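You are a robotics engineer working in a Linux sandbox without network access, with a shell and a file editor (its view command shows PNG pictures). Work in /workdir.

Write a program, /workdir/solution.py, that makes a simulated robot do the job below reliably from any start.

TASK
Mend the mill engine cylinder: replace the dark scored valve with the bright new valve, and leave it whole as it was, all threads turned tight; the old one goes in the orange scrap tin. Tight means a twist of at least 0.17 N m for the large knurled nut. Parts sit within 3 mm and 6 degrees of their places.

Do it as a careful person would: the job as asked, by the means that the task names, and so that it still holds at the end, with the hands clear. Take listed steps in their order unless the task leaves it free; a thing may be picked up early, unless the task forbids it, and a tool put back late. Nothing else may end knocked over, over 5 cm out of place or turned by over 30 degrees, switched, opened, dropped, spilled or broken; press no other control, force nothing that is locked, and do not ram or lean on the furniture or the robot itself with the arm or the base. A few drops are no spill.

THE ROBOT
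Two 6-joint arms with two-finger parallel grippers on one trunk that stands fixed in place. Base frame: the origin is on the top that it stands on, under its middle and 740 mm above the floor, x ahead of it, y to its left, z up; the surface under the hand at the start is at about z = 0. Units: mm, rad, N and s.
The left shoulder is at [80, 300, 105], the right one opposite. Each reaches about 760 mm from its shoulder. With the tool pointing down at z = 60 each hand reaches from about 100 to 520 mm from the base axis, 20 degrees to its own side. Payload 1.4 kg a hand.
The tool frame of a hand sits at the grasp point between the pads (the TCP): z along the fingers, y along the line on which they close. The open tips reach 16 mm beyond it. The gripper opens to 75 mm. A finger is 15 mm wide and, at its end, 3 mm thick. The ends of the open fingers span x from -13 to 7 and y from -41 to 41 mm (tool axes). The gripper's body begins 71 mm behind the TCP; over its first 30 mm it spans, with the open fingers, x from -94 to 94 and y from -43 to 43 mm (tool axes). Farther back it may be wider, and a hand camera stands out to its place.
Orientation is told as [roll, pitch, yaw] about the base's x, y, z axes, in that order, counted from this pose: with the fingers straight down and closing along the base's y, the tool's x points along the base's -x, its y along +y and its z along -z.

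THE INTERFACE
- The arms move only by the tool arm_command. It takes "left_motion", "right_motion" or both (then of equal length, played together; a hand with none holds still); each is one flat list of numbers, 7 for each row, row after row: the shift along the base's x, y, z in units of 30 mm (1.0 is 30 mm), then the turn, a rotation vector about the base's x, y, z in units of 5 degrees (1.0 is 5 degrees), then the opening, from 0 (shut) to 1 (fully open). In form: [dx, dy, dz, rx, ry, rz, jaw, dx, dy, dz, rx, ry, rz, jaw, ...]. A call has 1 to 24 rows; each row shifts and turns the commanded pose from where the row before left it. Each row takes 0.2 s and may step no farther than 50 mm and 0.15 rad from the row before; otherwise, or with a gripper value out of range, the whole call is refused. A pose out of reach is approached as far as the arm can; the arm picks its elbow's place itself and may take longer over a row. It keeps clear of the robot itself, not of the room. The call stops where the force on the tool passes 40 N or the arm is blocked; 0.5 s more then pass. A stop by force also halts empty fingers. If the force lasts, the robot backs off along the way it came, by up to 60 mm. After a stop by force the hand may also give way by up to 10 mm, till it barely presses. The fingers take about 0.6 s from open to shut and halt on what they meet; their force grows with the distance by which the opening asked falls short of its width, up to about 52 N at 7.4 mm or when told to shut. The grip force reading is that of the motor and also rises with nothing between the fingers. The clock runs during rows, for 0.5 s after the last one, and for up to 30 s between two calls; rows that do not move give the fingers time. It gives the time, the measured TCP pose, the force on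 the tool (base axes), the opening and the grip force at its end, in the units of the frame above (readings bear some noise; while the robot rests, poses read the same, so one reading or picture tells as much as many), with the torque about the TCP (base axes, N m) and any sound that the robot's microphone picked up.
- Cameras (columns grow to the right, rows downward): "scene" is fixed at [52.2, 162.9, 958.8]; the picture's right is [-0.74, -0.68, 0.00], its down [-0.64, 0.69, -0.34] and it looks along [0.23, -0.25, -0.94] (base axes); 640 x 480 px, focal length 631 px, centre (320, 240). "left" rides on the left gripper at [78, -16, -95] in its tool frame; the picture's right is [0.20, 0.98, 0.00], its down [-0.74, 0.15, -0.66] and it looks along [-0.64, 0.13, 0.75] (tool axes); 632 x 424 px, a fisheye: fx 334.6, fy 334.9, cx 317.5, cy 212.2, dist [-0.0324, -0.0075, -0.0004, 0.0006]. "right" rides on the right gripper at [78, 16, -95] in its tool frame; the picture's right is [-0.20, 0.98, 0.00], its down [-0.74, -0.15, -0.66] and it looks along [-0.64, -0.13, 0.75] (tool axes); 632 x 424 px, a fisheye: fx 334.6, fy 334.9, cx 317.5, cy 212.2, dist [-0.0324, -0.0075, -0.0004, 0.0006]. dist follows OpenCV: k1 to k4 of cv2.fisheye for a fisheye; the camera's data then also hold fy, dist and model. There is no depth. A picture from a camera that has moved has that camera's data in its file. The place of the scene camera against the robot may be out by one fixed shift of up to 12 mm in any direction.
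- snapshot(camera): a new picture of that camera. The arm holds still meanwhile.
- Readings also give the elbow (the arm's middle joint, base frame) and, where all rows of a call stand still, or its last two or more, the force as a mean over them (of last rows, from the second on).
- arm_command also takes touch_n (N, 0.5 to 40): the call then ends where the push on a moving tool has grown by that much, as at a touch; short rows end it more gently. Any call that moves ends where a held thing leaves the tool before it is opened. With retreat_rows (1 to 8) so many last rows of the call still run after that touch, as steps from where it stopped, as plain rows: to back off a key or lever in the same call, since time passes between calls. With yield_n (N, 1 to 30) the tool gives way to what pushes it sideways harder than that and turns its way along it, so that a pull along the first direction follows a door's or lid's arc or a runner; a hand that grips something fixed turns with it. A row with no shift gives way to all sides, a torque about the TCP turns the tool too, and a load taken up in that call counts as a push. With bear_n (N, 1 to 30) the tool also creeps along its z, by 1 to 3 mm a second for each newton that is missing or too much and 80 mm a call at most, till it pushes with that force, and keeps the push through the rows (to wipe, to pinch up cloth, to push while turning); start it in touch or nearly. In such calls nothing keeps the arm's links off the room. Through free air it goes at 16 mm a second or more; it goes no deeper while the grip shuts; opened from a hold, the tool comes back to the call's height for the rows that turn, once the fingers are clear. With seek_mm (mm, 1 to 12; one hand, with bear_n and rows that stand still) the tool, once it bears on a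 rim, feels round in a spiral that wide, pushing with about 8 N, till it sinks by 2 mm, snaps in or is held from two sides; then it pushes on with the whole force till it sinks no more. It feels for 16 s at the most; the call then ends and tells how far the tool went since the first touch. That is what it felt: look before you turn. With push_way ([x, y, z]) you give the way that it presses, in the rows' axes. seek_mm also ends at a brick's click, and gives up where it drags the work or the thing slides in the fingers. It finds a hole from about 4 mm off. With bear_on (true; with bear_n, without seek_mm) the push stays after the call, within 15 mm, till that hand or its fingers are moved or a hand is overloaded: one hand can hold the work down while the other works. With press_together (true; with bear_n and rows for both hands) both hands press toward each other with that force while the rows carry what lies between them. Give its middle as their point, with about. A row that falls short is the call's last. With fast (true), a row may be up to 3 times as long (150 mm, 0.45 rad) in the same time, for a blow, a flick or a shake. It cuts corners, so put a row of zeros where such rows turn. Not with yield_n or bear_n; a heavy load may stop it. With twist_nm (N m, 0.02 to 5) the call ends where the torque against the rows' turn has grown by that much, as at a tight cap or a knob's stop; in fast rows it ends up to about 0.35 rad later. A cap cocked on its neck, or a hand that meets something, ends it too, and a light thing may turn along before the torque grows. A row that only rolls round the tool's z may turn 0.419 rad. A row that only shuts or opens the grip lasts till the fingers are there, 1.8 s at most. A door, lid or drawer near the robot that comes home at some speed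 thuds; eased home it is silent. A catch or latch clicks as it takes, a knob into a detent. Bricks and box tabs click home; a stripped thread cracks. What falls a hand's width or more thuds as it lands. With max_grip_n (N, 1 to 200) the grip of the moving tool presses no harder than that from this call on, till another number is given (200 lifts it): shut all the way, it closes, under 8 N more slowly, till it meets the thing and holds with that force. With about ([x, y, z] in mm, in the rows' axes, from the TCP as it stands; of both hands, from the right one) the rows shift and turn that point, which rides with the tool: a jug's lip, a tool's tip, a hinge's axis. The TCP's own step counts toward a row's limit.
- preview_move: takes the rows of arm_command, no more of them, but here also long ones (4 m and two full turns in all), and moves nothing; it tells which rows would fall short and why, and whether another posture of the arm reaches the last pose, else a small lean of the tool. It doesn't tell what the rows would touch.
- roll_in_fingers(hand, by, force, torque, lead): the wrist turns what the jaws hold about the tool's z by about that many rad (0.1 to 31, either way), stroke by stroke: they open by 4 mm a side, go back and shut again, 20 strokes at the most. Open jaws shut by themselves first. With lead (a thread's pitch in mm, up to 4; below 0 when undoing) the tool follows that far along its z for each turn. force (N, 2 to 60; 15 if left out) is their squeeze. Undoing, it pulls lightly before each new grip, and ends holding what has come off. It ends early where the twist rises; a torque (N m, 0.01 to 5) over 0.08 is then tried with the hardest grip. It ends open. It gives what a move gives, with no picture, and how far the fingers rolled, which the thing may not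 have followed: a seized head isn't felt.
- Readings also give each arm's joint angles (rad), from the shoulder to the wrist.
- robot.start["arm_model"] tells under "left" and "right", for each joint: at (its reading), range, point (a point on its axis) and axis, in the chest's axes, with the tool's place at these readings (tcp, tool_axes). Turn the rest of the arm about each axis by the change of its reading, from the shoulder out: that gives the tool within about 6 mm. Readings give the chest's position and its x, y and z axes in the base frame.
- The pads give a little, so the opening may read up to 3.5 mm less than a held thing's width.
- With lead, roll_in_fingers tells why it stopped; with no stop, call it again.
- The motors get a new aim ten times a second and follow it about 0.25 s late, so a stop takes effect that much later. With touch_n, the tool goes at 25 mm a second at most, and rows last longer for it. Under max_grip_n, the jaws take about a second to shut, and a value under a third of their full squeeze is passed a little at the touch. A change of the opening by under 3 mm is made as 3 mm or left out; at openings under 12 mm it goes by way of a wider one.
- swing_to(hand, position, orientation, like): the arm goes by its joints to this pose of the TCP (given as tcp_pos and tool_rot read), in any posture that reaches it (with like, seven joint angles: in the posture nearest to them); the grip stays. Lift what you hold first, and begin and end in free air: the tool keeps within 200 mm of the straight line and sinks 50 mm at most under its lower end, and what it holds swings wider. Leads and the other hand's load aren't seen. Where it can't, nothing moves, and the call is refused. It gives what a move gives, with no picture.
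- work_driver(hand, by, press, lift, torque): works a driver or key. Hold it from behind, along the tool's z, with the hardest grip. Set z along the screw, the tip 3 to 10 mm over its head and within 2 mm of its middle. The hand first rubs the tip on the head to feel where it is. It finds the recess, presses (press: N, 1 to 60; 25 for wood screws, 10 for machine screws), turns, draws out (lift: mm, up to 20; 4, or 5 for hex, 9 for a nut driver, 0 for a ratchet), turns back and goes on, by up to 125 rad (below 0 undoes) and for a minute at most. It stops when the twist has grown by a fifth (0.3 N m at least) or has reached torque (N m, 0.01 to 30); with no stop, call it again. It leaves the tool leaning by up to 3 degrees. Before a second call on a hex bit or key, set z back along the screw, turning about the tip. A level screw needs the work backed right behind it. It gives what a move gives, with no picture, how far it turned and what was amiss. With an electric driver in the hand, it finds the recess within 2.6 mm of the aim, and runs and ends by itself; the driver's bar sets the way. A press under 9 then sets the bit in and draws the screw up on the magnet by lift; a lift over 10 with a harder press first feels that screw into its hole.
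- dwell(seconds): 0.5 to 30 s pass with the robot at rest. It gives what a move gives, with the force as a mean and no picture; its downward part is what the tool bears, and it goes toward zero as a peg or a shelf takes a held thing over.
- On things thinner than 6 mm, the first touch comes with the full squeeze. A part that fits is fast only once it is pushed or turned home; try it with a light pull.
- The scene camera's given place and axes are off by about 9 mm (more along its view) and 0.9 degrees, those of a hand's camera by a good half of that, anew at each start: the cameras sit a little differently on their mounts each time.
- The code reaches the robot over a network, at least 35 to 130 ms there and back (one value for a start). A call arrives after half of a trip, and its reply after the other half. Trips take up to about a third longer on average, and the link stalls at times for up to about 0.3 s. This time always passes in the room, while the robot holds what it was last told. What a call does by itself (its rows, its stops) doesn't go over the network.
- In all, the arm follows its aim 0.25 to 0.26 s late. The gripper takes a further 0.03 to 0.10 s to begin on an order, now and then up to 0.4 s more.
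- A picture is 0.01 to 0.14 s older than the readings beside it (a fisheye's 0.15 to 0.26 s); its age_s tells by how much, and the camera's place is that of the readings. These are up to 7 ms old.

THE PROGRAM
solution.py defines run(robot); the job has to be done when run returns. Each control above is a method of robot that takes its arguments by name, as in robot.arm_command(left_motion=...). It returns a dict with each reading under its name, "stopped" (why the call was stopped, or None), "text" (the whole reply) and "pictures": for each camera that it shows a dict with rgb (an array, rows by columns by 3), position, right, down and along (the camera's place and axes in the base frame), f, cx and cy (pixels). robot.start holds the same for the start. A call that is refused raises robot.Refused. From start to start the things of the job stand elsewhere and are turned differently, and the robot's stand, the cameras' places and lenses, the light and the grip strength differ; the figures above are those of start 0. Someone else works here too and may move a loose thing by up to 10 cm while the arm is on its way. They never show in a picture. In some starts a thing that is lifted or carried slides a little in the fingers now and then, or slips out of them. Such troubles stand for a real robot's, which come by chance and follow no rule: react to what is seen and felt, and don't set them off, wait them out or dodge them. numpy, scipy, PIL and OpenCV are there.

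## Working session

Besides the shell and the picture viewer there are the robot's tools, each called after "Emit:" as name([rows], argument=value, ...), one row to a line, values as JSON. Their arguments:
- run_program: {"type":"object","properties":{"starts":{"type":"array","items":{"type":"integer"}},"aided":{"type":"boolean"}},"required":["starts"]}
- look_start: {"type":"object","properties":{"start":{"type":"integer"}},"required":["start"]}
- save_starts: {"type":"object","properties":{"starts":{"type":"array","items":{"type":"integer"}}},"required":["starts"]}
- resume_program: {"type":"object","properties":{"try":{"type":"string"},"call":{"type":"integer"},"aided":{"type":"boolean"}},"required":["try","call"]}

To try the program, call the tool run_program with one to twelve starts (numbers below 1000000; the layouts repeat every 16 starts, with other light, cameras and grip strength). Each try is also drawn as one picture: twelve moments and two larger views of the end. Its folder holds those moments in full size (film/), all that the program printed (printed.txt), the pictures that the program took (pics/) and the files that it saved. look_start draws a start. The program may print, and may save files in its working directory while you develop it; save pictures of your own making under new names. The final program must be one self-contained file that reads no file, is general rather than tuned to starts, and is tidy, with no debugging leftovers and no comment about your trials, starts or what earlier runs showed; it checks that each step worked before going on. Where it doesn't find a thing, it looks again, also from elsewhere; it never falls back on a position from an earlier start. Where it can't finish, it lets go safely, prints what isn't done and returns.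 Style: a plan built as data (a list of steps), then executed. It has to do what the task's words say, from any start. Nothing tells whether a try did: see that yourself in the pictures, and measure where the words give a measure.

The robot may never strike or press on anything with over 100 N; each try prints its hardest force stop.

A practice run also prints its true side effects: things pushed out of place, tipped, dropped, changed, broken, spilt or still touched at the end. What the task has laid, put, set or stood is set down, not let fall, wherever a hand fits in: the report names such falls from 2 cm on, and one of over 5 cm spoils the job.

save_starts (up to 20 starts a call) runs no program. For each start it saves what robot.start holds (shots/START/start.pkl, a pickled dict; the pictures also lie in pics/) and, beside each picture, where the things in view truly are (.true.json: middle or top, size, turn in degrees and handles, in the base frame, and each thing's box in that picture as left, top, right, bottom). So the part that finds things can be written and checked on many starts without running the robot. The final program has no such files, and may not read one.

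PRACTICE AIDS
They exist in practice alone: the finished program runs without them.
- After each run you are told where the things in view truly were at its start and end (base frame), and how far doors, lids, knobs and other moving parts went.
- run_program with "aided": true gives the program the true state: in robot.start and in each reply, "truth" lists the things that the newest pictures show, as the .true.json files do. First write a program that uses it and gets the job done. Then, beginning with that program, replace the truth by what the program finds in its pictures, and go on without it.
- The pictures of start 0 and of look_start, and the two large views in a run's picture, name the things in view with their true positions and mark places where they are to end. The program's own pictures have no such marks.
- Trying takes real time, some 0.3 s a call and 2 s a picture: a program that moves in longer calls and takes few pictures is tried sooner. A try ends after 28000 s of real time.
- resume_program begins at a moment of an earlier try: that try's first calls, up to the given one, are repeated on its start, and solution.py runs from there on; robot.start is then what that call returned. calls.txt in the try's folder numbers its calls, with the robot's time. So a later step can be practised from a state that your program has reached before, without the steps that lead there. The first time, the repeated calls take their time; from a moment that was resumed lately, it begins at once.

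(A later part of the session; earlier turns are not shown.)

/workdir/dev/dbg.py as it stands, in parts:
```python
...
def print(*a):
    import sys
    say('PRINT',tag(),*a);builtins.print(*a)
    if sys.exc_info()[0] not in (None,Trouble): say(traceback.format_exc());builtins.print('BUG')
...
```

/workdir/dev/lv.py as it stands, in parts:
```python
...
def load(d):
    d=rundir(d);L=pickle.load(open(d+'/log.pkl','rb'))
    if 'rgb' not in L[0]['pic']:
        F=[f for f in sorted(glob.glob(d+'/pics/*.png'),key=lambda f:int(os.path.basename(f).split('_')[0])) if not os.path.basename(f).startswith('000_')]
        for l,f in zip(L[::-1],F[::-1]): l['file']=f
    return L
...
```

View /workdir/runs/030_start239/film.png

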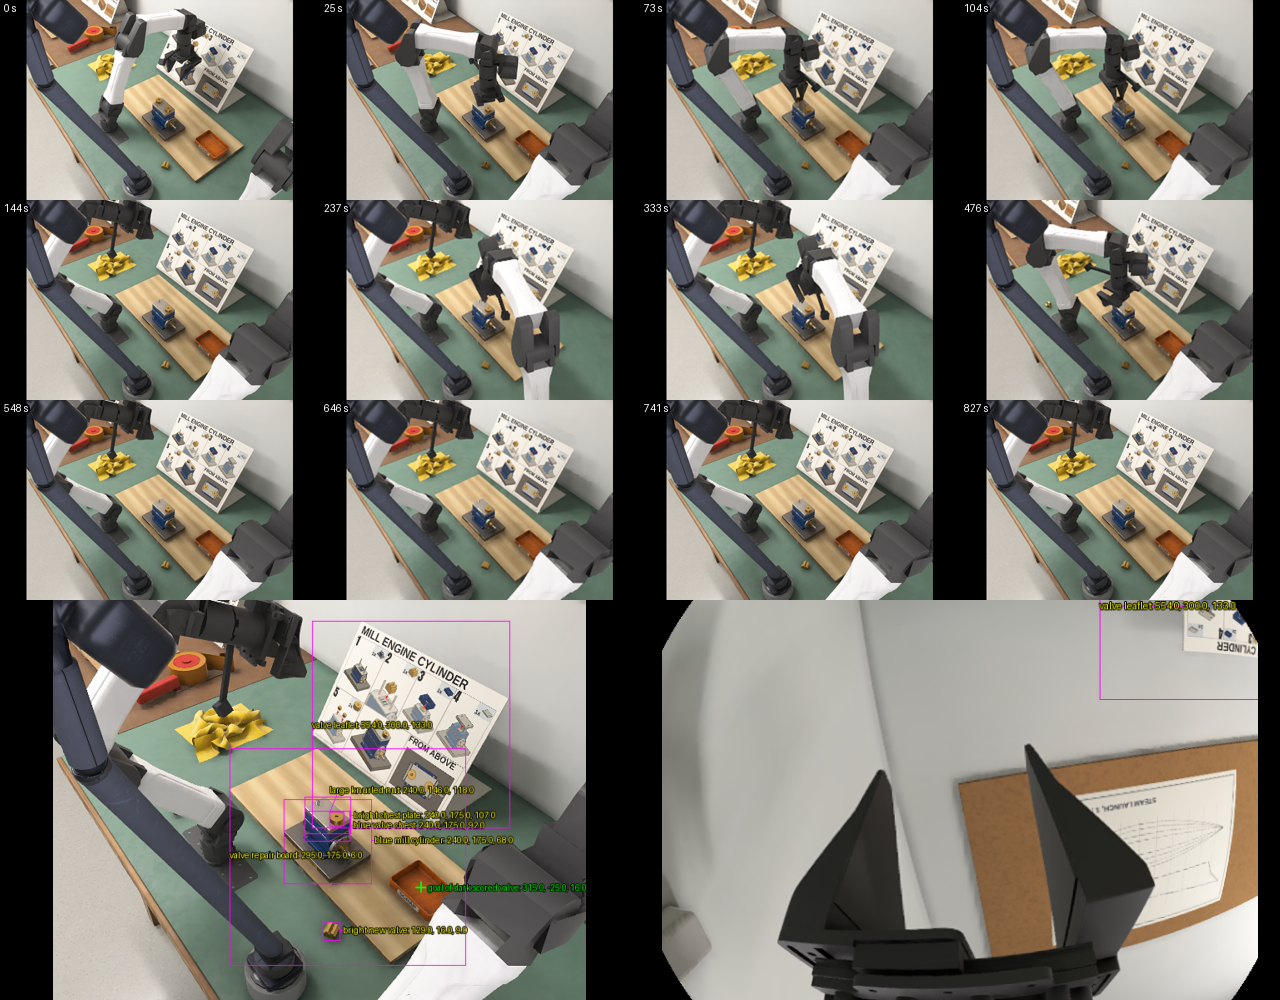

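```bash
cd /workdir/runs; for d in 0[0-2]*; do [ -f $d/log.txt ] && grep -q "^=== 2 " $d/log.txt && awk -v d=$d '/MONKEY/{m=NR} /PRINT.*slipped/{ if(!(m && NR-m<8)) print d,$4,$6,$7 }' $d/log.txt; done | awk '{print $2,$3,$4}' | sort | uniq -c; ls -d 0[0-2]* | wc -l; grep -l "^=== 2 " 0[0-2]*/log.txt | wc -l; python - <<'EOF'
import pickle,numpy as np
m=pickle.load(open('/workdir/shots/0/start.pkl','rb'))['arm_model']['left'];print(np.array(m['range']).round(2).tolist())
EOF
```

```text
      5 put_back: chest slipped
      6 put_back: new valve
      2 put_back: plate slipped
      2 scrap: old valve
      2 screw_on: front nut
      1 screw_on: rear nut
      2 take_off: chest slipped
      3 take_off: front nut
      2 take_off: plate slipped
      2 take_off: rear nut
89
57
[[-2.58, 3.02], [-1.54, 2.06], [0.0, 0.0], [0.03, 3.05], [-1.54, 1.54], [0.03, 3.11], [-2.06, 2.06]]
```

```bash
cd /workdir; ls; ls dev dev/src; wc -l dev/src/*; cat dev/mk.sh
```

```text
dev
pics
runs
shots
solution.py
start0
dev:
base0.py
c1.py
c10.py
c11.py
c12.py
c13.py
c14.py
c15.py
c16.py
c17.py
c2.py
c3.py
c4.py
c5.py
c6.py
c7.py
c8.py
c9.py
cl.py
d1.py
d2.py
d3.py
d4.py
dbg.py
dry.py
dv.py
e1.py
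e2.py
e3.py
e4.py
e5.py
e6.py
e7.py
e8.py
ecommon.py
ed.py
fingba.py
fingfit.py
fm.py
geo1.py
geo2.py
ins.py
insp.py
insp2.py
kin.py
lg.sh
lv.py
mk.sh
monkey.py
mont.py
old
res.py
src
state.py
t1.py
t2.py
t3.py
t4.py
t5.py
te.py
th.py
ti.py

dev/src:
10_geom.py
20_shape.py
30_view.py
40_calib.py
50_arm.py
60_things.py
65_pose.py
70_bench.py
75_find.py
80_moves.py
85_handling.py
90_job.py
   82 dev/src/10_geom.py
  120 dev/src/20_shape.py
  148 dev/src/30_view.py
   27 dev/src/40_calib.py
  228 dev/src/50_arm.py
  131 dev/src/60_things.py
   44 dev/src/65_pose.py
  145 dev/src/70_bench.py
  147 dev/src/75_find.py
  195 dev/src/80_moves.py
  421 dev/src/85_handling.py
  365 dev/src/90_job.py
 2053 total
#!/bin/bash
cd /workdir/dev; cat src/*.py dbg.py "$@" > ../solution.py
```

```bash
cd /workdir/dev/src; cat 85_handling.py 90_job.py
```

```text
# ---------------------------------------------------------------- looking at parts


def note_frame(bench, arm, part, frame):
    """Takes in where a loose part was seen. If it lies flat, its height tells that of the hand."""
    part.frame, part.sure = levelled(frame), True
    error = frame[2, 3] - ground(bench, frame[:3, 3], part) - part.extent(part.frame[2, :3])
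    if lies_flat(part.frame) and abs(error) < 7:
        part.frame[2, 3] -= error
        arm.offsets -= np.linalg.solve(arm.with_jacobian(arm.joints)[1], np.r_[UP * error, 0, 0, 0])


def watch(bench, arm, part, shift=3.0, tilt=1.0):
    """Takes a picture and brings the frame of a part in view up to date. Gives the frame as it was measured."""
    view = bench.look(arm)
    frame, fit = fit_part(bench, [view], part, part.frame, shift, tilt if lies_flat(part.frame) else max(tilt, 3.0))
    if fit.agree < 0.34 or fit.count < 12 or colour_share(view, part, frame)[1] > 0.45:
        part.sure = part.fitted
        raise Trouble(f"the {part.name} is not where it should be")
    if not part.fitted:
        note_frame(bench, arm, part, frame)
    return frame


def viewpoints(bench, arm, part, position, yaws=()):
    """Poses of the hand from which its camera sees a place well, the best first. Their yaws differ from these."""
    room, solid, fingers = Room(bench, arm), bench.landmarks(), gripper_shape(75)
    bearing, heights = arm.bearing(position), np.array([42, 62, 90, 120]) + max(20.0, 0.6 * part.radius)
    away = length(arm.base[:2] - position[:2])
    back = unit((arm.base - position) * (1, 1, 0)) * (away - np.clip(away, 140, 490))
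    asides = [np.zeros(3)] + [turn((0, 0, bearing + k * np.pi / 2))[:, 0] * 45 for k in range(4)]
    for aside, height, turned in itertools.product(asides, heights, (-45, 45, -20, 20, -70, 70, -95, 95)):
        yaw = bearing + turned * DEG
        if all(abs(yaw - other) > 60 * DEG for other in yaws):
            tool = arm.leaning(hand_pose(position + back + aside + UP * height, yaw))
            if tool is not None and room.hand_room(tool) > 15 and not count_alike(tool, arm.barred):
                camera = tool @ arm.mount
                seen = place(inverse(camera), position)
                if (np.all(np.abs(seen[:2]) < seen[2] * np.array([0.8, 0.5]))
                        and not solid.hides(camera[:3, 3], position[None] + UP * 5, 1).any()
                        and not fingers.hides(arm.mount[:3, 3], place(inverse(tool), position[None]), 4).any()):
                    yield tool, yaw


def onlooker(bench, part, position):
    """The arm that can see a place from two sides, the main one if that can; else the nearer one."""
    for arm in sorted(bench.arms, key=lambda arm: arm is not bench.main):
        if length(arm.base[:2] - position[:2]) < 515 + part.radius:
            first = next(viewpoints(bench, arm, part, position), None)
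            if first and next(viewpoints(bench, arm, part, position, first[1:]), None):
                return arm
    return min(bench.arms, key=lambda arm: length(arm.base[:2] - position[:2]))


def inspect(bench, part, position):
    """Looks for a part near a place from two sides. Gives the arm that found it there, or None."""
    arm = onlooker(bench, part, position)
    engage(bench, arm)
    if not arm.held and arm.gap < 65:
        arm.set_jaw(75)
    views, positions, yaws = [], [], []
    for _ in range(4):
        tool, yaw = next(viewpoints(bench, arm, part, position, yaws), (None, None))
        if tool is None:
            break
        travel(bench, arm, tool)
        view = bench.look(arm)
        near = [(score - length(spot - position) / 100, spot) for score, spot in spots(bench, view, part)
                if score > 0.3 and length(spot - position) < 130]
        if not near:
            return None
        spot = max(near, key=lambda choice: choice[0])[1]
        if length(spot - position) > 15 + 0.3 * part.radius:
            views, positions, yaws = [], [], []
        else:
            views, positions, yaws = views + [view], positions + [spot], yaws + [yaw]
        position = spot
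        if len(views) == 2:
            break
    if not views:
        return None
    frame, agree, support = work_out_pose(bench, views, part, positions)
    share = max(colour_share(view, part, frame)[0] for view in views)
    if share < 0.2 or agree < part.crisp - 0.25 * min(share, 0.6):
        return None
    rival = next((other for other in bench.parts.values()
                  if other.colour is part.colour and other.turns != part.turns and not other.fitted), None)
    if rival and work_out_pose(bench, views, rival, positions).support > support:
        return None
    if part.turns > 2 and abs(frame[2, 2]) > 0.75:
        frame = right_side_up(views, frame)
    note_frame(bench, arm, part, nearest_copy(part, frame, frame if part.frame is None else part.frame))
    part.fitted = sits_in_place(part, levelled(frame))
    return arm


def leads(bench, part):
    """Places worth a close look: where the part was last, then whatever wider pictures show."""
    def best(views):
        found = [(length(spot - last) / 900 - score, spot) for view in views for score, spot in spots(bench, view, part)
                 if score > 0.4 and all(length(spot - arm.base) > 95 for arm in bench.arms)]
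        return [spot for _, spot in sorted(found, key=lambda choice: choice[0])[:4]]

    last = np.zeros(3) if part.frame is None else part.frame[:3, 3]
    if part.frame is not None:
        yield np.r_[last[:2], ground(bench, last, part) + part.half[2]]
    for arm in bench.arms:
        retire(bench, arm)
    yield from best([bench.overview()])
    for arm in sorted(bench.arms, key=lambda arm: arm is not bench.main):
        engage(bench, arm)
        yield from best(look_round(bench, arm, 0.45 * length(arm.base), (-1.6, -0.8, 0, 0.8, 1.6))
                        + look_round(bench, arm, 0, (1.5, 0, -1.5)))


def neighbours(bench, part, within):
    """The loose parts, other than the tin, that lie close to a part."""
    return [other for other in bench.loose(but=part) if part.frame is not None and other.name != "tin"
            and length((other.frame - part.frame)[:2, 3]) < part.radius + other.radius + within]


def locate(bench, part):
    """Finds out where a part is and how it lies, and looks again at the parts that it may have struck."""
    struck, tried = neighbours(bench, part, 30), []
    for doubtful in [part, *struck]:
        doubtful.sure = doubtful.fitted = False
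    for position in leads(bench, part):
        if all(length(position - earlier) > 12 for earlier in tried):
            tried.append(position)
            if inspect(bench, part, position):
                break
    else:
        for other in bench.loose():
            other.sure = False
        raise Trouble(f"the {part.name} is nowhere to be seen")
    for other in dict.fromkeys(struck + neighbours(bench, part, 30)):
        other.sure = False
        inspect(bench, other, other.frame[:3, 3])


def line_up(bench, arm, goal_of, within, part=None):
    """Looks and corrects till the hand is at the pose that goal_of gives."""
    for _ in range(5):
        if part is None or part.fitted:
            bench.look(arm)
        else:
            watch(bench, arm, part)
        goal = goal_of()
        miss = step_between(arm.tool, goal)
        if length(miss[:3]) < within and length(miss[3:]) < 1.5 * within * DEG:
            break
        if length(miss[:3]) > 4:
            arm.slide(goal, 6)
        arm.settle(goal, 0.7 * within)
        if max(length(miss[:3]), length(step_between(arm.tool, goal)[:3])) < 2.5 * within:
            break
    if length(step_between(arm.tool, goal)[:3]) > 2 + 1.5 * within:
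        raise Trouble(f"the {arm.side} hand is held up")


# ---------------------------------------------------------------- taking and setting down


def close_on(arm, part, width, force=200):
    arm.set_jaw(0, max_grip_n=force)
    if not -4 < arm.gap - width < 2.5:
        part.sure = False
        raise Trouble(f"the fingers did not close on the {part.name}")


def let_go(arm, spare=14):
    part, arm.held = arm.held, None
    if part:
        part.frame = arm.tool @ arm.grip
    arm.set_jaw(arm.gap + spare, relax=True)


def rise(arm, height, pace=10.0):
    arm.slide(arm.lifted(arm.tool, height), pace)


def grips(part):
    """The ways to take a part as it lies, as its frames in the tool's; those with the hand most upright come first."""
    found = []
    sides = [hand_pose((0, 0, 0), yaw) for yaw in np.arange(0, 360, 90 if part.turns == 2 else 30) * DEG]
    for side in sides + [pose(axes=turn((way * np.pi / 2, 0, 0))) for way in (-1, 1)]:
        for pitch in np.arange(0, 360, 5) * DEG:
            axes = side[:3, :3] @ turn((0, pitch, 0))
            upright = -part.frame[2, :3] @ axes[:, 2]
            if upright > np.cos(41 * DEG) and part.extent(axes[:, 1]) < 30:
                found += [(extra - 40 * upright, pose((0, 0, part.grip_depth + extra), axes.T)) for extra in (0, 2)]
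    return [grip for _, grip in sorted(found, key=lambda choice: choice[0])]


def width_of(part, grip):
    return 2 * part.extent(grip[1, :3])


def grasp(bench, arm, part, grip):
    """Takes a part with this grip and lifts it clear."""
    def goal(height=0.0):
        return arm.backed(part.frame @ inverse(grip), height)

    engage(bench, arm)
    part.missed.append(goal())
    arm.set_jaw(Room(bench, arm, part).opening(part.frame @ inverse(grip), width_of(part, grip)) or 75)
    travel(bench, arm, goal(HOVER))
    if part.fitted:
        bench.look(arm)
    else:
        watch(bench, arm, part, 4.0)
    just_above = min(1.5 * part.extent(part.frame[2, :3]) + 6, HOVER)
    arm.slide(goal(just_above), 8)
    line_up(bench, arm, lambda: goal(just_above), 2.0, part)
    arm.slide(goal(), 5)
    line_up(bench, arm, goal, 1.0, part)
    close_on(arm, part, width_of(part, grip))
    arm.held, arm.grip, part.missed = part, inverse(arm.tool) @ part.frame, []
    arm.grip[1, 3] = 0
    if part.fitted:
        part.fitted = False
        draw_off(arm, part)
    else:
        rise(arm, HOVER)
    bench.look(arm)


def draw_off(arm, part):
    """Lifts the held part straight off its guide."""
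    start, lift = arm.tool, part.mouth + 4 - (arm.tool @ arm.grip)[2, 3]
    for height in np.linspace(0, lift, int(np.ceil(lift / 12)) + 1)[1:]:
        arm.slide(arm.lifted(start, height), 4)
        arm.settle(arm.lifted(start, height), 1.2, 2)
    arm.slide(arm.lifted(start, lift + 12), 6)


def touch_down(arm, goal, most):
    """Lowers the hand towards goal and on, by most at the most, till something bears it. Gives its height over goal."""
    while arm.tool[2, 3] > goal[2, 3] - most:
        before = arm.tool[2, 3]
        arm.slide(shifted(goal, UP * (before - 4.5 - goal[2, 3])), 1.5)
        if before - arm.tool[2, 3] < 1.6:
            break
    return arm.tool[2, 3] - goal[2, 3]


def resting_tool(arm, part, grip, spot, axes):
    """The pose of a hand with these axes at which the part in its grip just rests on spot."""
    middle = spot + UP * part.extent((axes @ grip[:3, :3])[2])
    return pose(middle - axes @ grip[:3, 3], axes)


def put_down(bench, arm, spot_of, axes, holder=None):
    """Sets the held part down on the point that spot_of gives, which may lie in a holder."""
    part = arm.held

    def goal(height=0.0):
        return arm.lifted(resting_tool(arm, part, arm.grip, spot_of(), axes), height)

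    travel(bench, arm, goal(HOVER))
    if holder:
        watch(bench, arm, holder, 5.0)
    else:
        bench.look(arm)
    arm.slide(goal(4), 6)
    if touch_down(arm, goal(), 10) > 7:
        bench.clutter.append(spot_of())
        raise Trouble(f"something lies where the {part.name} was to go")
    let_go(arm)
    part.frame = levelled(part.frame, 50 * DEG)
    part.frame[2, 3] = spot_of()[2] + part.extent(part.frame[2, :3])
    arm.slide(arm.backed(arm.tool, HOVER), 8)


def free_spots(bench, arms, part, margin=28):
    """Points of the board and the mat with room for a part, handy for these arms, the best first.

    Seen from the cylinder they lie beside the other parts, so that no part is carried over another.
    """
    points = np.array(list(itertools.product(np.arange(-250, 260, 10.0), np.arange(-190, 170, 10.0), [0])))
    points[:, 2] = ground(bench, points, part)
    room = Room(bench, arms[0], part)
    room.boxes = room.boxes[2:]
    score = np.minimum(room.distance(points + UP * 10) - part.radius, margin) - 0.04 * np.linalg.norm(points, axis=1)
    score -= 0.04 * np.maximum(points[:, 1], -40)
    from_edge = np.abs(np.maximum(np.abs(points[:, 0]) - 270, np.abs(points[:, 1] - 55) - 125))
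    score += 16 * (points[:, 2] == BOARD_TOP) - 99 * (from_edge < part.radius + 8) - 99 * (points[:, 2] > BOARD_TOP)
    score -= 0.3 * np.maximum(190 - np.linalg.norm(points[:, :2] - arms[0].root[:2, 3], axis=1), 0)
    for other in bench.loose(but=part):
        there = other.frame[:2, 3]
        apart = np.minimum(np.arccos(unit(points[:, :2]) @ unit(there)), np.pi / 2)
        beside = np.minimum(np.linalg.norm(points[:, :2], axis=1), length(there)) * np.sin(apart)
        score += 0.45 * np.minimum(beside - 0.75 * (other.radius + part.radius) - 14, 0)
    for arm in arms:
        away = np.linalg.norm(points[:, :2] - arm.base[:2], axis=1)
        score -= 0.12 * np.maximum(away - 320, 0) + 0.3 * np.maximum(210 - away, 0) + 99 * (away > 455)
    return points[np.argsort(-score)[:12]]


def set_aside(bench, arm):
    """Sets the held part down on a free spot, as it is held."""
    part, room = arm.held, Room(bench, arm)
    for spare, spot, turned in itertools.product((16, 5), free_spots(bench, [arm], part), (0, 30, -30, 60, -60)):
        axes = hand_pose(spot, arm.bearing((0, 0)) + turned * DEG)[:3, :3]
        axes = levelled(pose(axes=axes) @ arm.grip, 50 * DEG)[:3, :3] @ arm.grip[:3, :3].T
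        tool = resting_tool(arm, part, arm.grip, spot, axes)
        if room.body_room(tool) > spare and room.opening(shifted(tool, UP * 4), arm.gap):
            return put_down(bench, arm, lambda: spot, axes)
    raise Trouble(f"there is no free spot for the {part.name}")


def turns_to_go(part, up):
    """How many quarter turns a part needs to stand upright, once it has settled with up (in its own frame) on top."""
    if abs(up[2]) < np.abs(up[:2]).max():
        return 1
    return 2 if up[2] < 0 and part.ups[:, 2].min() < 0 else 0


def relay(bench, part, receiver):
    """Moves a part to a free spot in the receiver's reach, tipping it towards upright. Tells whether a hand could."""
    plans, to_go = [], turns_to_go(part, part.frame[2, :3])
    for arm in bench.arms:
        room, spot = Room(bench, arm, part), free_spots(bench, [arm, receiver], part, 65)[0]
        effort = 25 * (arm is not receiver) + 25 * (not arm.calibrated)
        effort += max(0.0, length(arm.base[:2] - part.frame[:2, 3]) - 480)
        hands = [hand_pose(spot, arm.bearing(spot) + turned * DEG, pitch * DEG)[:3, :3]
< truncated lines 329-424 >

THREAD_PITCH, THREAD_LENGTH, HALF_STROKE, NUT_OPENING = 1.0, 6.0, 1.9, 42.0
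STROKE_CLIMB = THREAD_PITCH * HALF_STROKE / np.pi
RUN_DOWN_GRIP, TIGHT = 25.0, 0.37
SEARCH = ((0, 0), (0, 0), (1.2, 0), (-1.2, 0), (0, 1.2), (0, -1.2), (2.2, 0), (-2.2, 0), (0, 0), (0, 2.2), (0, -2.2))


def find_cylinder(bench, _):
    """Finds the cylinder, and learns how the nearer arm truly stands to it."""
    for camera in ("scene", "left", "right"):
        frame, score = spot_cylinder(View(bench.robot.snapshot(camera=camera)["pictures"][camera]))
        if score > 0.5:
            break
    else:
        for arm in bench.arms:
            arm.follow([arm.joints + (0.35 * np.sign(arm.axes[0, 2] * -arm.pivots[0, 1]), -0.2, 0, 0, 0, 0)])
        raise Trouble("no camera shows the cylinder")
    bench.assume_cylinder(frame)
    arm = bench.main = min(bench.arms, key=lambda arm: length(arm.base))
    if not arm.calibrated:
        calibrate(bench, arm)
    views = look_round(bench, arm, 50, (0,)) + look_round(bench, arm, 0, (1.4, -1.4))
    if np.median([view.agree for view in views]) < 0.5:
        raise Trouble("the cylinder is not where it seemed to be")


def survey(bench, _):
    """Notes roughly where the tin and the new valve are, to keep clear of them."""
    views = [bench.overview(), bench.look(bench.main)]
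    engage(bench, bench.main)
    views.append(bench.overview())
    for part in (bench.parts["tin"], bench.parts["new valve"]):
        found = [spot for view in views for spot in spots(bench, view, part) if spot[0] > 0.4]
        if found:
            part.frame = pose(max(found, key=lambda spot: spot[0] - length(spot[1]) / 900)[1])


def arc(arm, centre, yaws, heights):
    """The joint path that turns the hand about an upright through centre."""
    count = int(abs(yaws[1] - yaws[0]) / 0.39) + 1
    stops = zip(np.linspace(*yaws, count + 1)[1:], np.linspace(*heights, count + 1)[1:])
    return [arm.joints_for(arm.lifted(hand_pose((*centre[:2], z), yaw), 0)) for yaw, z in stops]


def stroke_ends(arm, nut):
    """The lowest and highest yaw of the hand at a nut."""
    middle = arm.bearing(nut.seat[:3, 3]) + arm.offsets[5] * arm.axes[5, 2]
    return middle - HALF_STROKE, middle + HALF_STROKE


def straddle(bench, arm, nut, height, yaw):
    """Brings the open fingers round a nut on its stud."""
    goal = hand_pose((*nut.seat[:2, 3], height), yaw)
    arm.set_jaw(NUT_OPENING)
    if length(step_between(arm.tool, goal)[:3]) > 10:
        travel(bench, arm, arm.lifted(goal, 155 - height))
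        bench.look(arm)
        arm.slide(goal, 8)
    else:
        arm.follow(arc(arm, goal[:3, 3], (arm.heading(arm.tool), yaw), (height, height)), fast=True)
    line_up(bench, arm, lambda: goal, 1.0)


def rises_when_pulled(arm, gripped_at):
    """Pulls lightly on a nut. Tells whether it comes up over the height at which it was gripped."""
    aim = arm.aim.copy()
    arm.play([arm.joints_for(arm.lifted(arm.tool_at(aim), 9), aim)])
    if arm.tool[2, 3] - gripped_at > 2.1:
        return True
    arm.play([aim])
    return False


def unscrew(bench, nut):
    """Undoes a nut stroke by stroke, till it follows a light pull."""
    arm, centre = bench.main, nut.seat[:3, 3]
    low, high = stroke_ends(arm, nut)
    for _ in range(20):
        height = nut.frame[2, 3] + nut.grip_depth - 0.5
        straddle(bench, arm, nut, height, low)
        close_on(arm, nut, 2 * nut.radius)
        gripped_at = arm.tool[2, 3]
        arm.follow(arc(arm, centre, (low, high), (height, height + STROKE_CLIMB)), fast=True)
        nut.frame = shifted(nut.seat, UP * min(nut.frame[2, 3] + STROKE_CLIMB - centre[2], THREAD_LENGTH))
        if nut.frame[2, 3] > centre[2] + THREAD_LENGTH - 1 and rises_when_pulled(arm, gripped_at):
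            arm.held, arm.grip, nut.fitted = nut, pose((0, 0, nut.grip_depth - 1), DOWN), False
            arm.slide(arm.lifted(hand_pose((*centre[:2], 155), high), 0), 5)
            bench.look(arm)
            return
    raise Trouble(f"the {nut.name} does not come off")


def seat_tool(arm, part, grip, height):
    """The handiest pose of the hand at which a part in this grip is over its seat, at a height."""
    frame = pose((*part.seat[:2, 3], height))
    if part.turns > 2:
        return frame @ flat(0, 0, 0, stroke_ends(arm, part)[1] - 0.1 - yaw_of(grip[:3, :3].T @ DOWN)) @ inverse(grip)
    tools = [copy @ inverse(grip) for copy in part.copies(frame)]
    return min(tools, key=lambda tool: abs(arm.heading(tool) - arm.bearing(tool[:3, 3])))


def fits_seat(arm, part, grip):
    """Whether a grip can take a part to its seat."""
    squarely = part.turns > 2 or abs(grip[1, 1]) > 0.99
    upright = slant_of(grip) < (6 if part.turns > 2 else 16)
    return squarely and upright and all(arm.reaches(seat_tool(arm, part, grip, height), 0.0)
                                        for height in (part.seat[2, 3], part.mouth + 2))


def take_off(bench, part):
    """Takes a part off the cylinder and sets it aside."""
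    arm = bench.main
    if not part.sure:
        locate(bench, part)
    engage(bench, arm)
    if part.fitted and part.turns > 2:
        unscrew(bench, part)
    elif part.frame[2, 3] > PORT_FACE:
        fetch(bench, arm, part, lambda grip: not part.fitted or fits_seat(arm, part, grip))
    if arm.held:
        set_aside(bench, arm)
        watch(bench, arm, part, 4.0)


def in_tin(bench, part):
    tin = bench.parts["tin"]
    inner = place(inverse(tin.frame), part.frame[:3, 3])
    return tin.sure and part.sure and not part.fitted and np.all(np.abs(inner) < (46, 31, 11))


def tin_plan(bench, arm, part, grip):
    """A point of the tin's floor (in the tin's frame) and axes of the hand with which it can set a part there."""
    tin, room = bench.parts["tin"], Room(bench, arm, part)
    for inner in ((0, 0, -7), (18, 0, -7), (-18, 0, -7)):
        spot = place(tin.frame, inner)
        for turned in (0, -30, 30, -60, 60, -90, 90):
            tool = arm.leaning(hand_pose(spot + UP * (part.half[2] + grip[2, 3] + 8), arm.bearing(spot) + turned * DEG))
            if tool is not None and slant_of(tool) < 30:
                if room.opening(shifted(resting_tool(arm, part, grip, spot, tool[:3, :3]), UP), width_of(part, grip)):
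                    return inner, tool[:3, :3]
    return None


def scrap(bench, part):
    """Takes a part out of the cylinder and lays it in the tin."""
    tin, arm = bench.parts["tin"], bench.main
    if not tin.sure:
        locate(bench, tin)
    if part.fitted:
        fetch(bench, arm, part, lambda grip: fits_seat(arm, part, grip))
    elif not part.sure:
        locate(bench, part)
    if arm.held or not in_tin(bench, part):
        upright = pose((0, 0, part.grip_depth), DOWN)
        arm = next((arm for arm in sorted(bench.arms, key=lambda arm: arm is not bench.main)
                    if tin_plan(bench, arm, part, upright)), None)
        if arm is None:
            raise Trouble("neither hand reaches the tin")
        fetch(bench, arm, part, lambda grip: tin_plan(bench, arm, part, grip) is not None)
        engage(bench, arm)
        inner, axes = tin_plan(bench, arm, part, arm.grip) or tin_plan(bench, arm, part, upright)
        put_down(bench, arm, lambda: place(tin.frame, inner), axes, tin)
        watch(bench, arm, part, 4.0, 3.0)
        if not in_tin(bench, part):
            raise Trouble(f"the {part.name} is not in the tin")


def ease_in(bench, arm, part, rest_height):
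    """Lowers the held part into or onto its guide, feeling for the way in. Tells whether it rests at rest_height."""
    def goal(height, aside=(0, 0)):
        return arm.lifted(shifted(seat_tool(arm, part, arm.grip, height), (*aside, 0)), 0)

    def height():
        return (arm.tool @ arm.grip)[2, 3]

    entry = max(part.mouth - 6, rest_height)
    entered = (part.mouth + entry) / 2
    for aside in SEARCH:
        arm.slide(goal(part.mouth + 4.5, aside), 4)
        line_up(bench, arm, lambda: goal(part.mouth + 2, aside), 0.5)
        touch_down(arm, goal(entry, aside), 2)
        bench.look(arm, trust_grip=True)
        if height() < entered:
            break
        entered = max(entered, min(height() - 3.2, part.mouth - 1))
    else:
        return False
    while height() > rest_height + 8:
        before = height()
        arm.slide(goal(max(before - 12, rest_height + 4)), 3)
        if before - height() < 1.5:
            break
    if abs(touch_down(arm, goal(rest_height), 6)) > 3:
        bench.look(arm)
    return abs(height() - rest_height) < 4


def insert(bench, part, rest_height):
    """Fetches a part and lets go of it in or on its guide."""
    arm = bench.main
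    fetch(bench, arm, part, lambda grip: fits_seat(arm, part, grip))
    engage(bench, arm)
    travel(bench, arm, arm.lifted(seat_tool(arm, part, arm.grip, max(part.mouth + 14, STUD_TOP + 18)), 0))
    bench.look(arm)
    if not fits_seat(arm, part, arm.grip):
        raise Trouble(f"the {part.name} has slid in the fingers")
    if not ease_in(bench, arm, part, rest_height):
        draw_off(arm, part)
        start_afresh(bench, arm, "does not go in")
    let_go(arm, 17)


def start_afresh(bench, arm, mishap):
    """Sets the held part down, so that the next try begins with a new look and a new grip."""
    part = arm.held
    set_aside(bench, arm)
    part.sure = False
    raise Trouble(f"the {part.name} {mishap}")


def seating_error(bench, arm, part):
    """Looks from two sides at a part that was just put in. Gives its error as a share of what is allowed."""
    views = [bench.look(arm)]
    travel(bench, arm, arm.leaning(hand_pose(UP * 150, arm.heading(arm.tool) + np.pi / 2)))
    views.append(bench.look(arm))
    seat = nearest_copy(part, part.seat, part.frame)
    part.frame, fit = fit_part(bench, views, part, seat, 1.5, 2.5, 0.3)
    if fit.agree < 0.34:
        part.sure = False
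        raise Trouble(f"the {part.name} is not where it should be")
    miss = step_between(seat, part.frame)
    return max(length(miss[:2]) / 3, miss[2] / 2, length(miss[3:]) / (6 * DEG))


def put_back(bench, part):
    """Puts a part in its place on the cylinder."""
    arm = bench.main
    if not part.sure:
        locate(bench, part)
    if not part.fitted:
        insert(bench, part, part.seat[2, 3])
        arm.slide(arm.lifted(arm.tool, 25), 6)
        if seating_error(bench, arm, part) > 0.85:
            raise Trouble(f"the {part.name} does not sit right")
    part.fitted, part.frame = True, part.seat


def pull_tight(bench, arm, nut, height):
    """Turns a nut on slowly with the hardest grip. Tells whether the twist rose and held."""
    low, high = stroke_ends(arm, nut)
    yaw, twists = (low + high) / 2 + 0.7, [0.0] * 3
    straddle(bench, arm, nut, height, yaw)
    close_on(arm, nut, 2 * nut.radius)
    while len(twists) < 60 and np.median(twists[-3:]) < TIGHT:
        arm.follow(arc(arm, nut.seat[:3, 3], (yaw, yaw - 0.03), (height, height)))
        yaw, twists = yaw - 0.03, twists + [arm.torque[2]]
    arm.set_jaw(NUT_OPENING, relax=True)
    return np.median(twists[-3:]) >= TIGHT


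def run_down(bench, arm, nut):
    """Turns a nut on stroke by stroke with a light grip, then tight. Tells whether it came tight."""
    centre, (low, high) = nut.seat[:3, 3], stroke_ends(arm, nut)
    height = centre[2] + nut.grip_depth + 1
    for _ in range(20):
        straddle(bench, arm, nut, height, high)
        close_on(arm, nut, 2 * nut.radius, RUN_DOWN_GRIP)
        press = 2.0 if nut.frame[2, 3] > centre[2] + THREAD_LENGTH - 1.5 else 0.6
        path = arc(arm, centre, (high, low), (height - press + 0.6, height - press))
        free = arm.follow(path, fast=True, twist_nm=0.14)
        nut.frame = shifted(nut.seat, UP * max(nut.frame[2, 3] - centre[2] - STROKE_CLIMB, 0))
        if (not free or arm.torque[2] > 0.2) and pull_tight(bench, arm, nut, height):
            return True
    arm.set_jaw(NUT_OPENING, relax=True)
    return False


def screw_on(bench, nut):
    """Sets a nut on its stud, runs it down and turns it tight."""
    arm, centre = bench.main, nut.seat[:3, 3]
    if not nut.sure:
        locate(bench, nut)
    if not nut.fitted:
        insert(bench, nut, centre[2] + THREAD_LENGTH)
        nut.fitted, nut.frame = True, shifted(nut.seat, UP * THREAD_LENGTH)
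    tight = run_down(bench, arm, nut)
    nut.frame = shifted(nut.seat, (nut.frame[:3, 3] - centre) / 2)
    arm.slide(arm.lifted(arm.tool, 22), 6)
    over = watch(bench, arm, nut, 2.5)[2, 3] - centre[2]
    if over > 2 or not tight:
        nut.frame = shifted(nut.seat, UP * over)
        unscrew(bench, nut)
        start_afresh(bench, arm, "does not come down tight")
    nut.frame = nut.seat


def check_scrap(bench, part):
    """Makes sure that a part still lies in the tin."""
    if not any(arm.held for arm in bench.arms):
        locate(bench, bench.parts["tin"])
    scrap(bench, part)


def stand_clear(bench, _):
    back_off(bench)
    for arm in bench.arms:
        if arm.held:
            set_aside(bench, arm)
        retire(bench, arm)


# ---------------------------------------------------------------- the plan

PLAN = [
    (find_cylinder, None, "find the cylinder"),
    (survey, None, "look over the bench"),
    (take_off, "rear nut", "take off the rear nut"),
    (take_off, "front nut", "take off the front nut"),
    (take_off, "plate", "take off the plate"),
    (take_off, "chest", "take off the chest"),
    (scrap, "old valve", "lay the old valve in the tin"),
    (put_back, "new valve", "seat the new valve"),
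    (put_back, "chest", "put the chest back"),
    (put_back, "plate", "put the plate back"),
    (screw_on, "rear nut", "screw the rear nut on tight"),
    (screw_on, "front nut", "screw the front nut on tight"),
    (check_scrap, "old valve", "see that the old valve is in the tin"),
    (stand_clear, None, "take the hands clear"),
]


def back_off(bench):
    """Frees the hands from whatever they were at."""
    for arm in bench.arms:
        if not arm.held and arm.gap < 60:
            let_go(arm, 18)
        if bench.main and Room(bench, arm).hand_room(arm.tool) < 12:
            rise(arm, 30, 5)


def carry_out(bench, step, part_name, tries=8):
    """Runs a step, and again after any kind of mishap. Tells whether it worked."""
    for attempt in range(tries):
        try:
            if attempt:
                back_off(bench)
            step(bench, bench.parts.get(part_name))
            return True
        except Exception as trouble:
            print(f"{step.__name__}: {trouble}")
    return False


def run(robot):
    bench = Bench(robot)
    for index, (step, part_name, _) in enumerate(PLAN):
        if not carry_out(bench, step, part_name):
            if bench.main:
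                carry_out(bench, stand_clear, None, 3)
            print("Not done: " + "; ".join(words for _, _, words in PLAN[index:-1]))
            return
    print("The cylinder is mended.")
```

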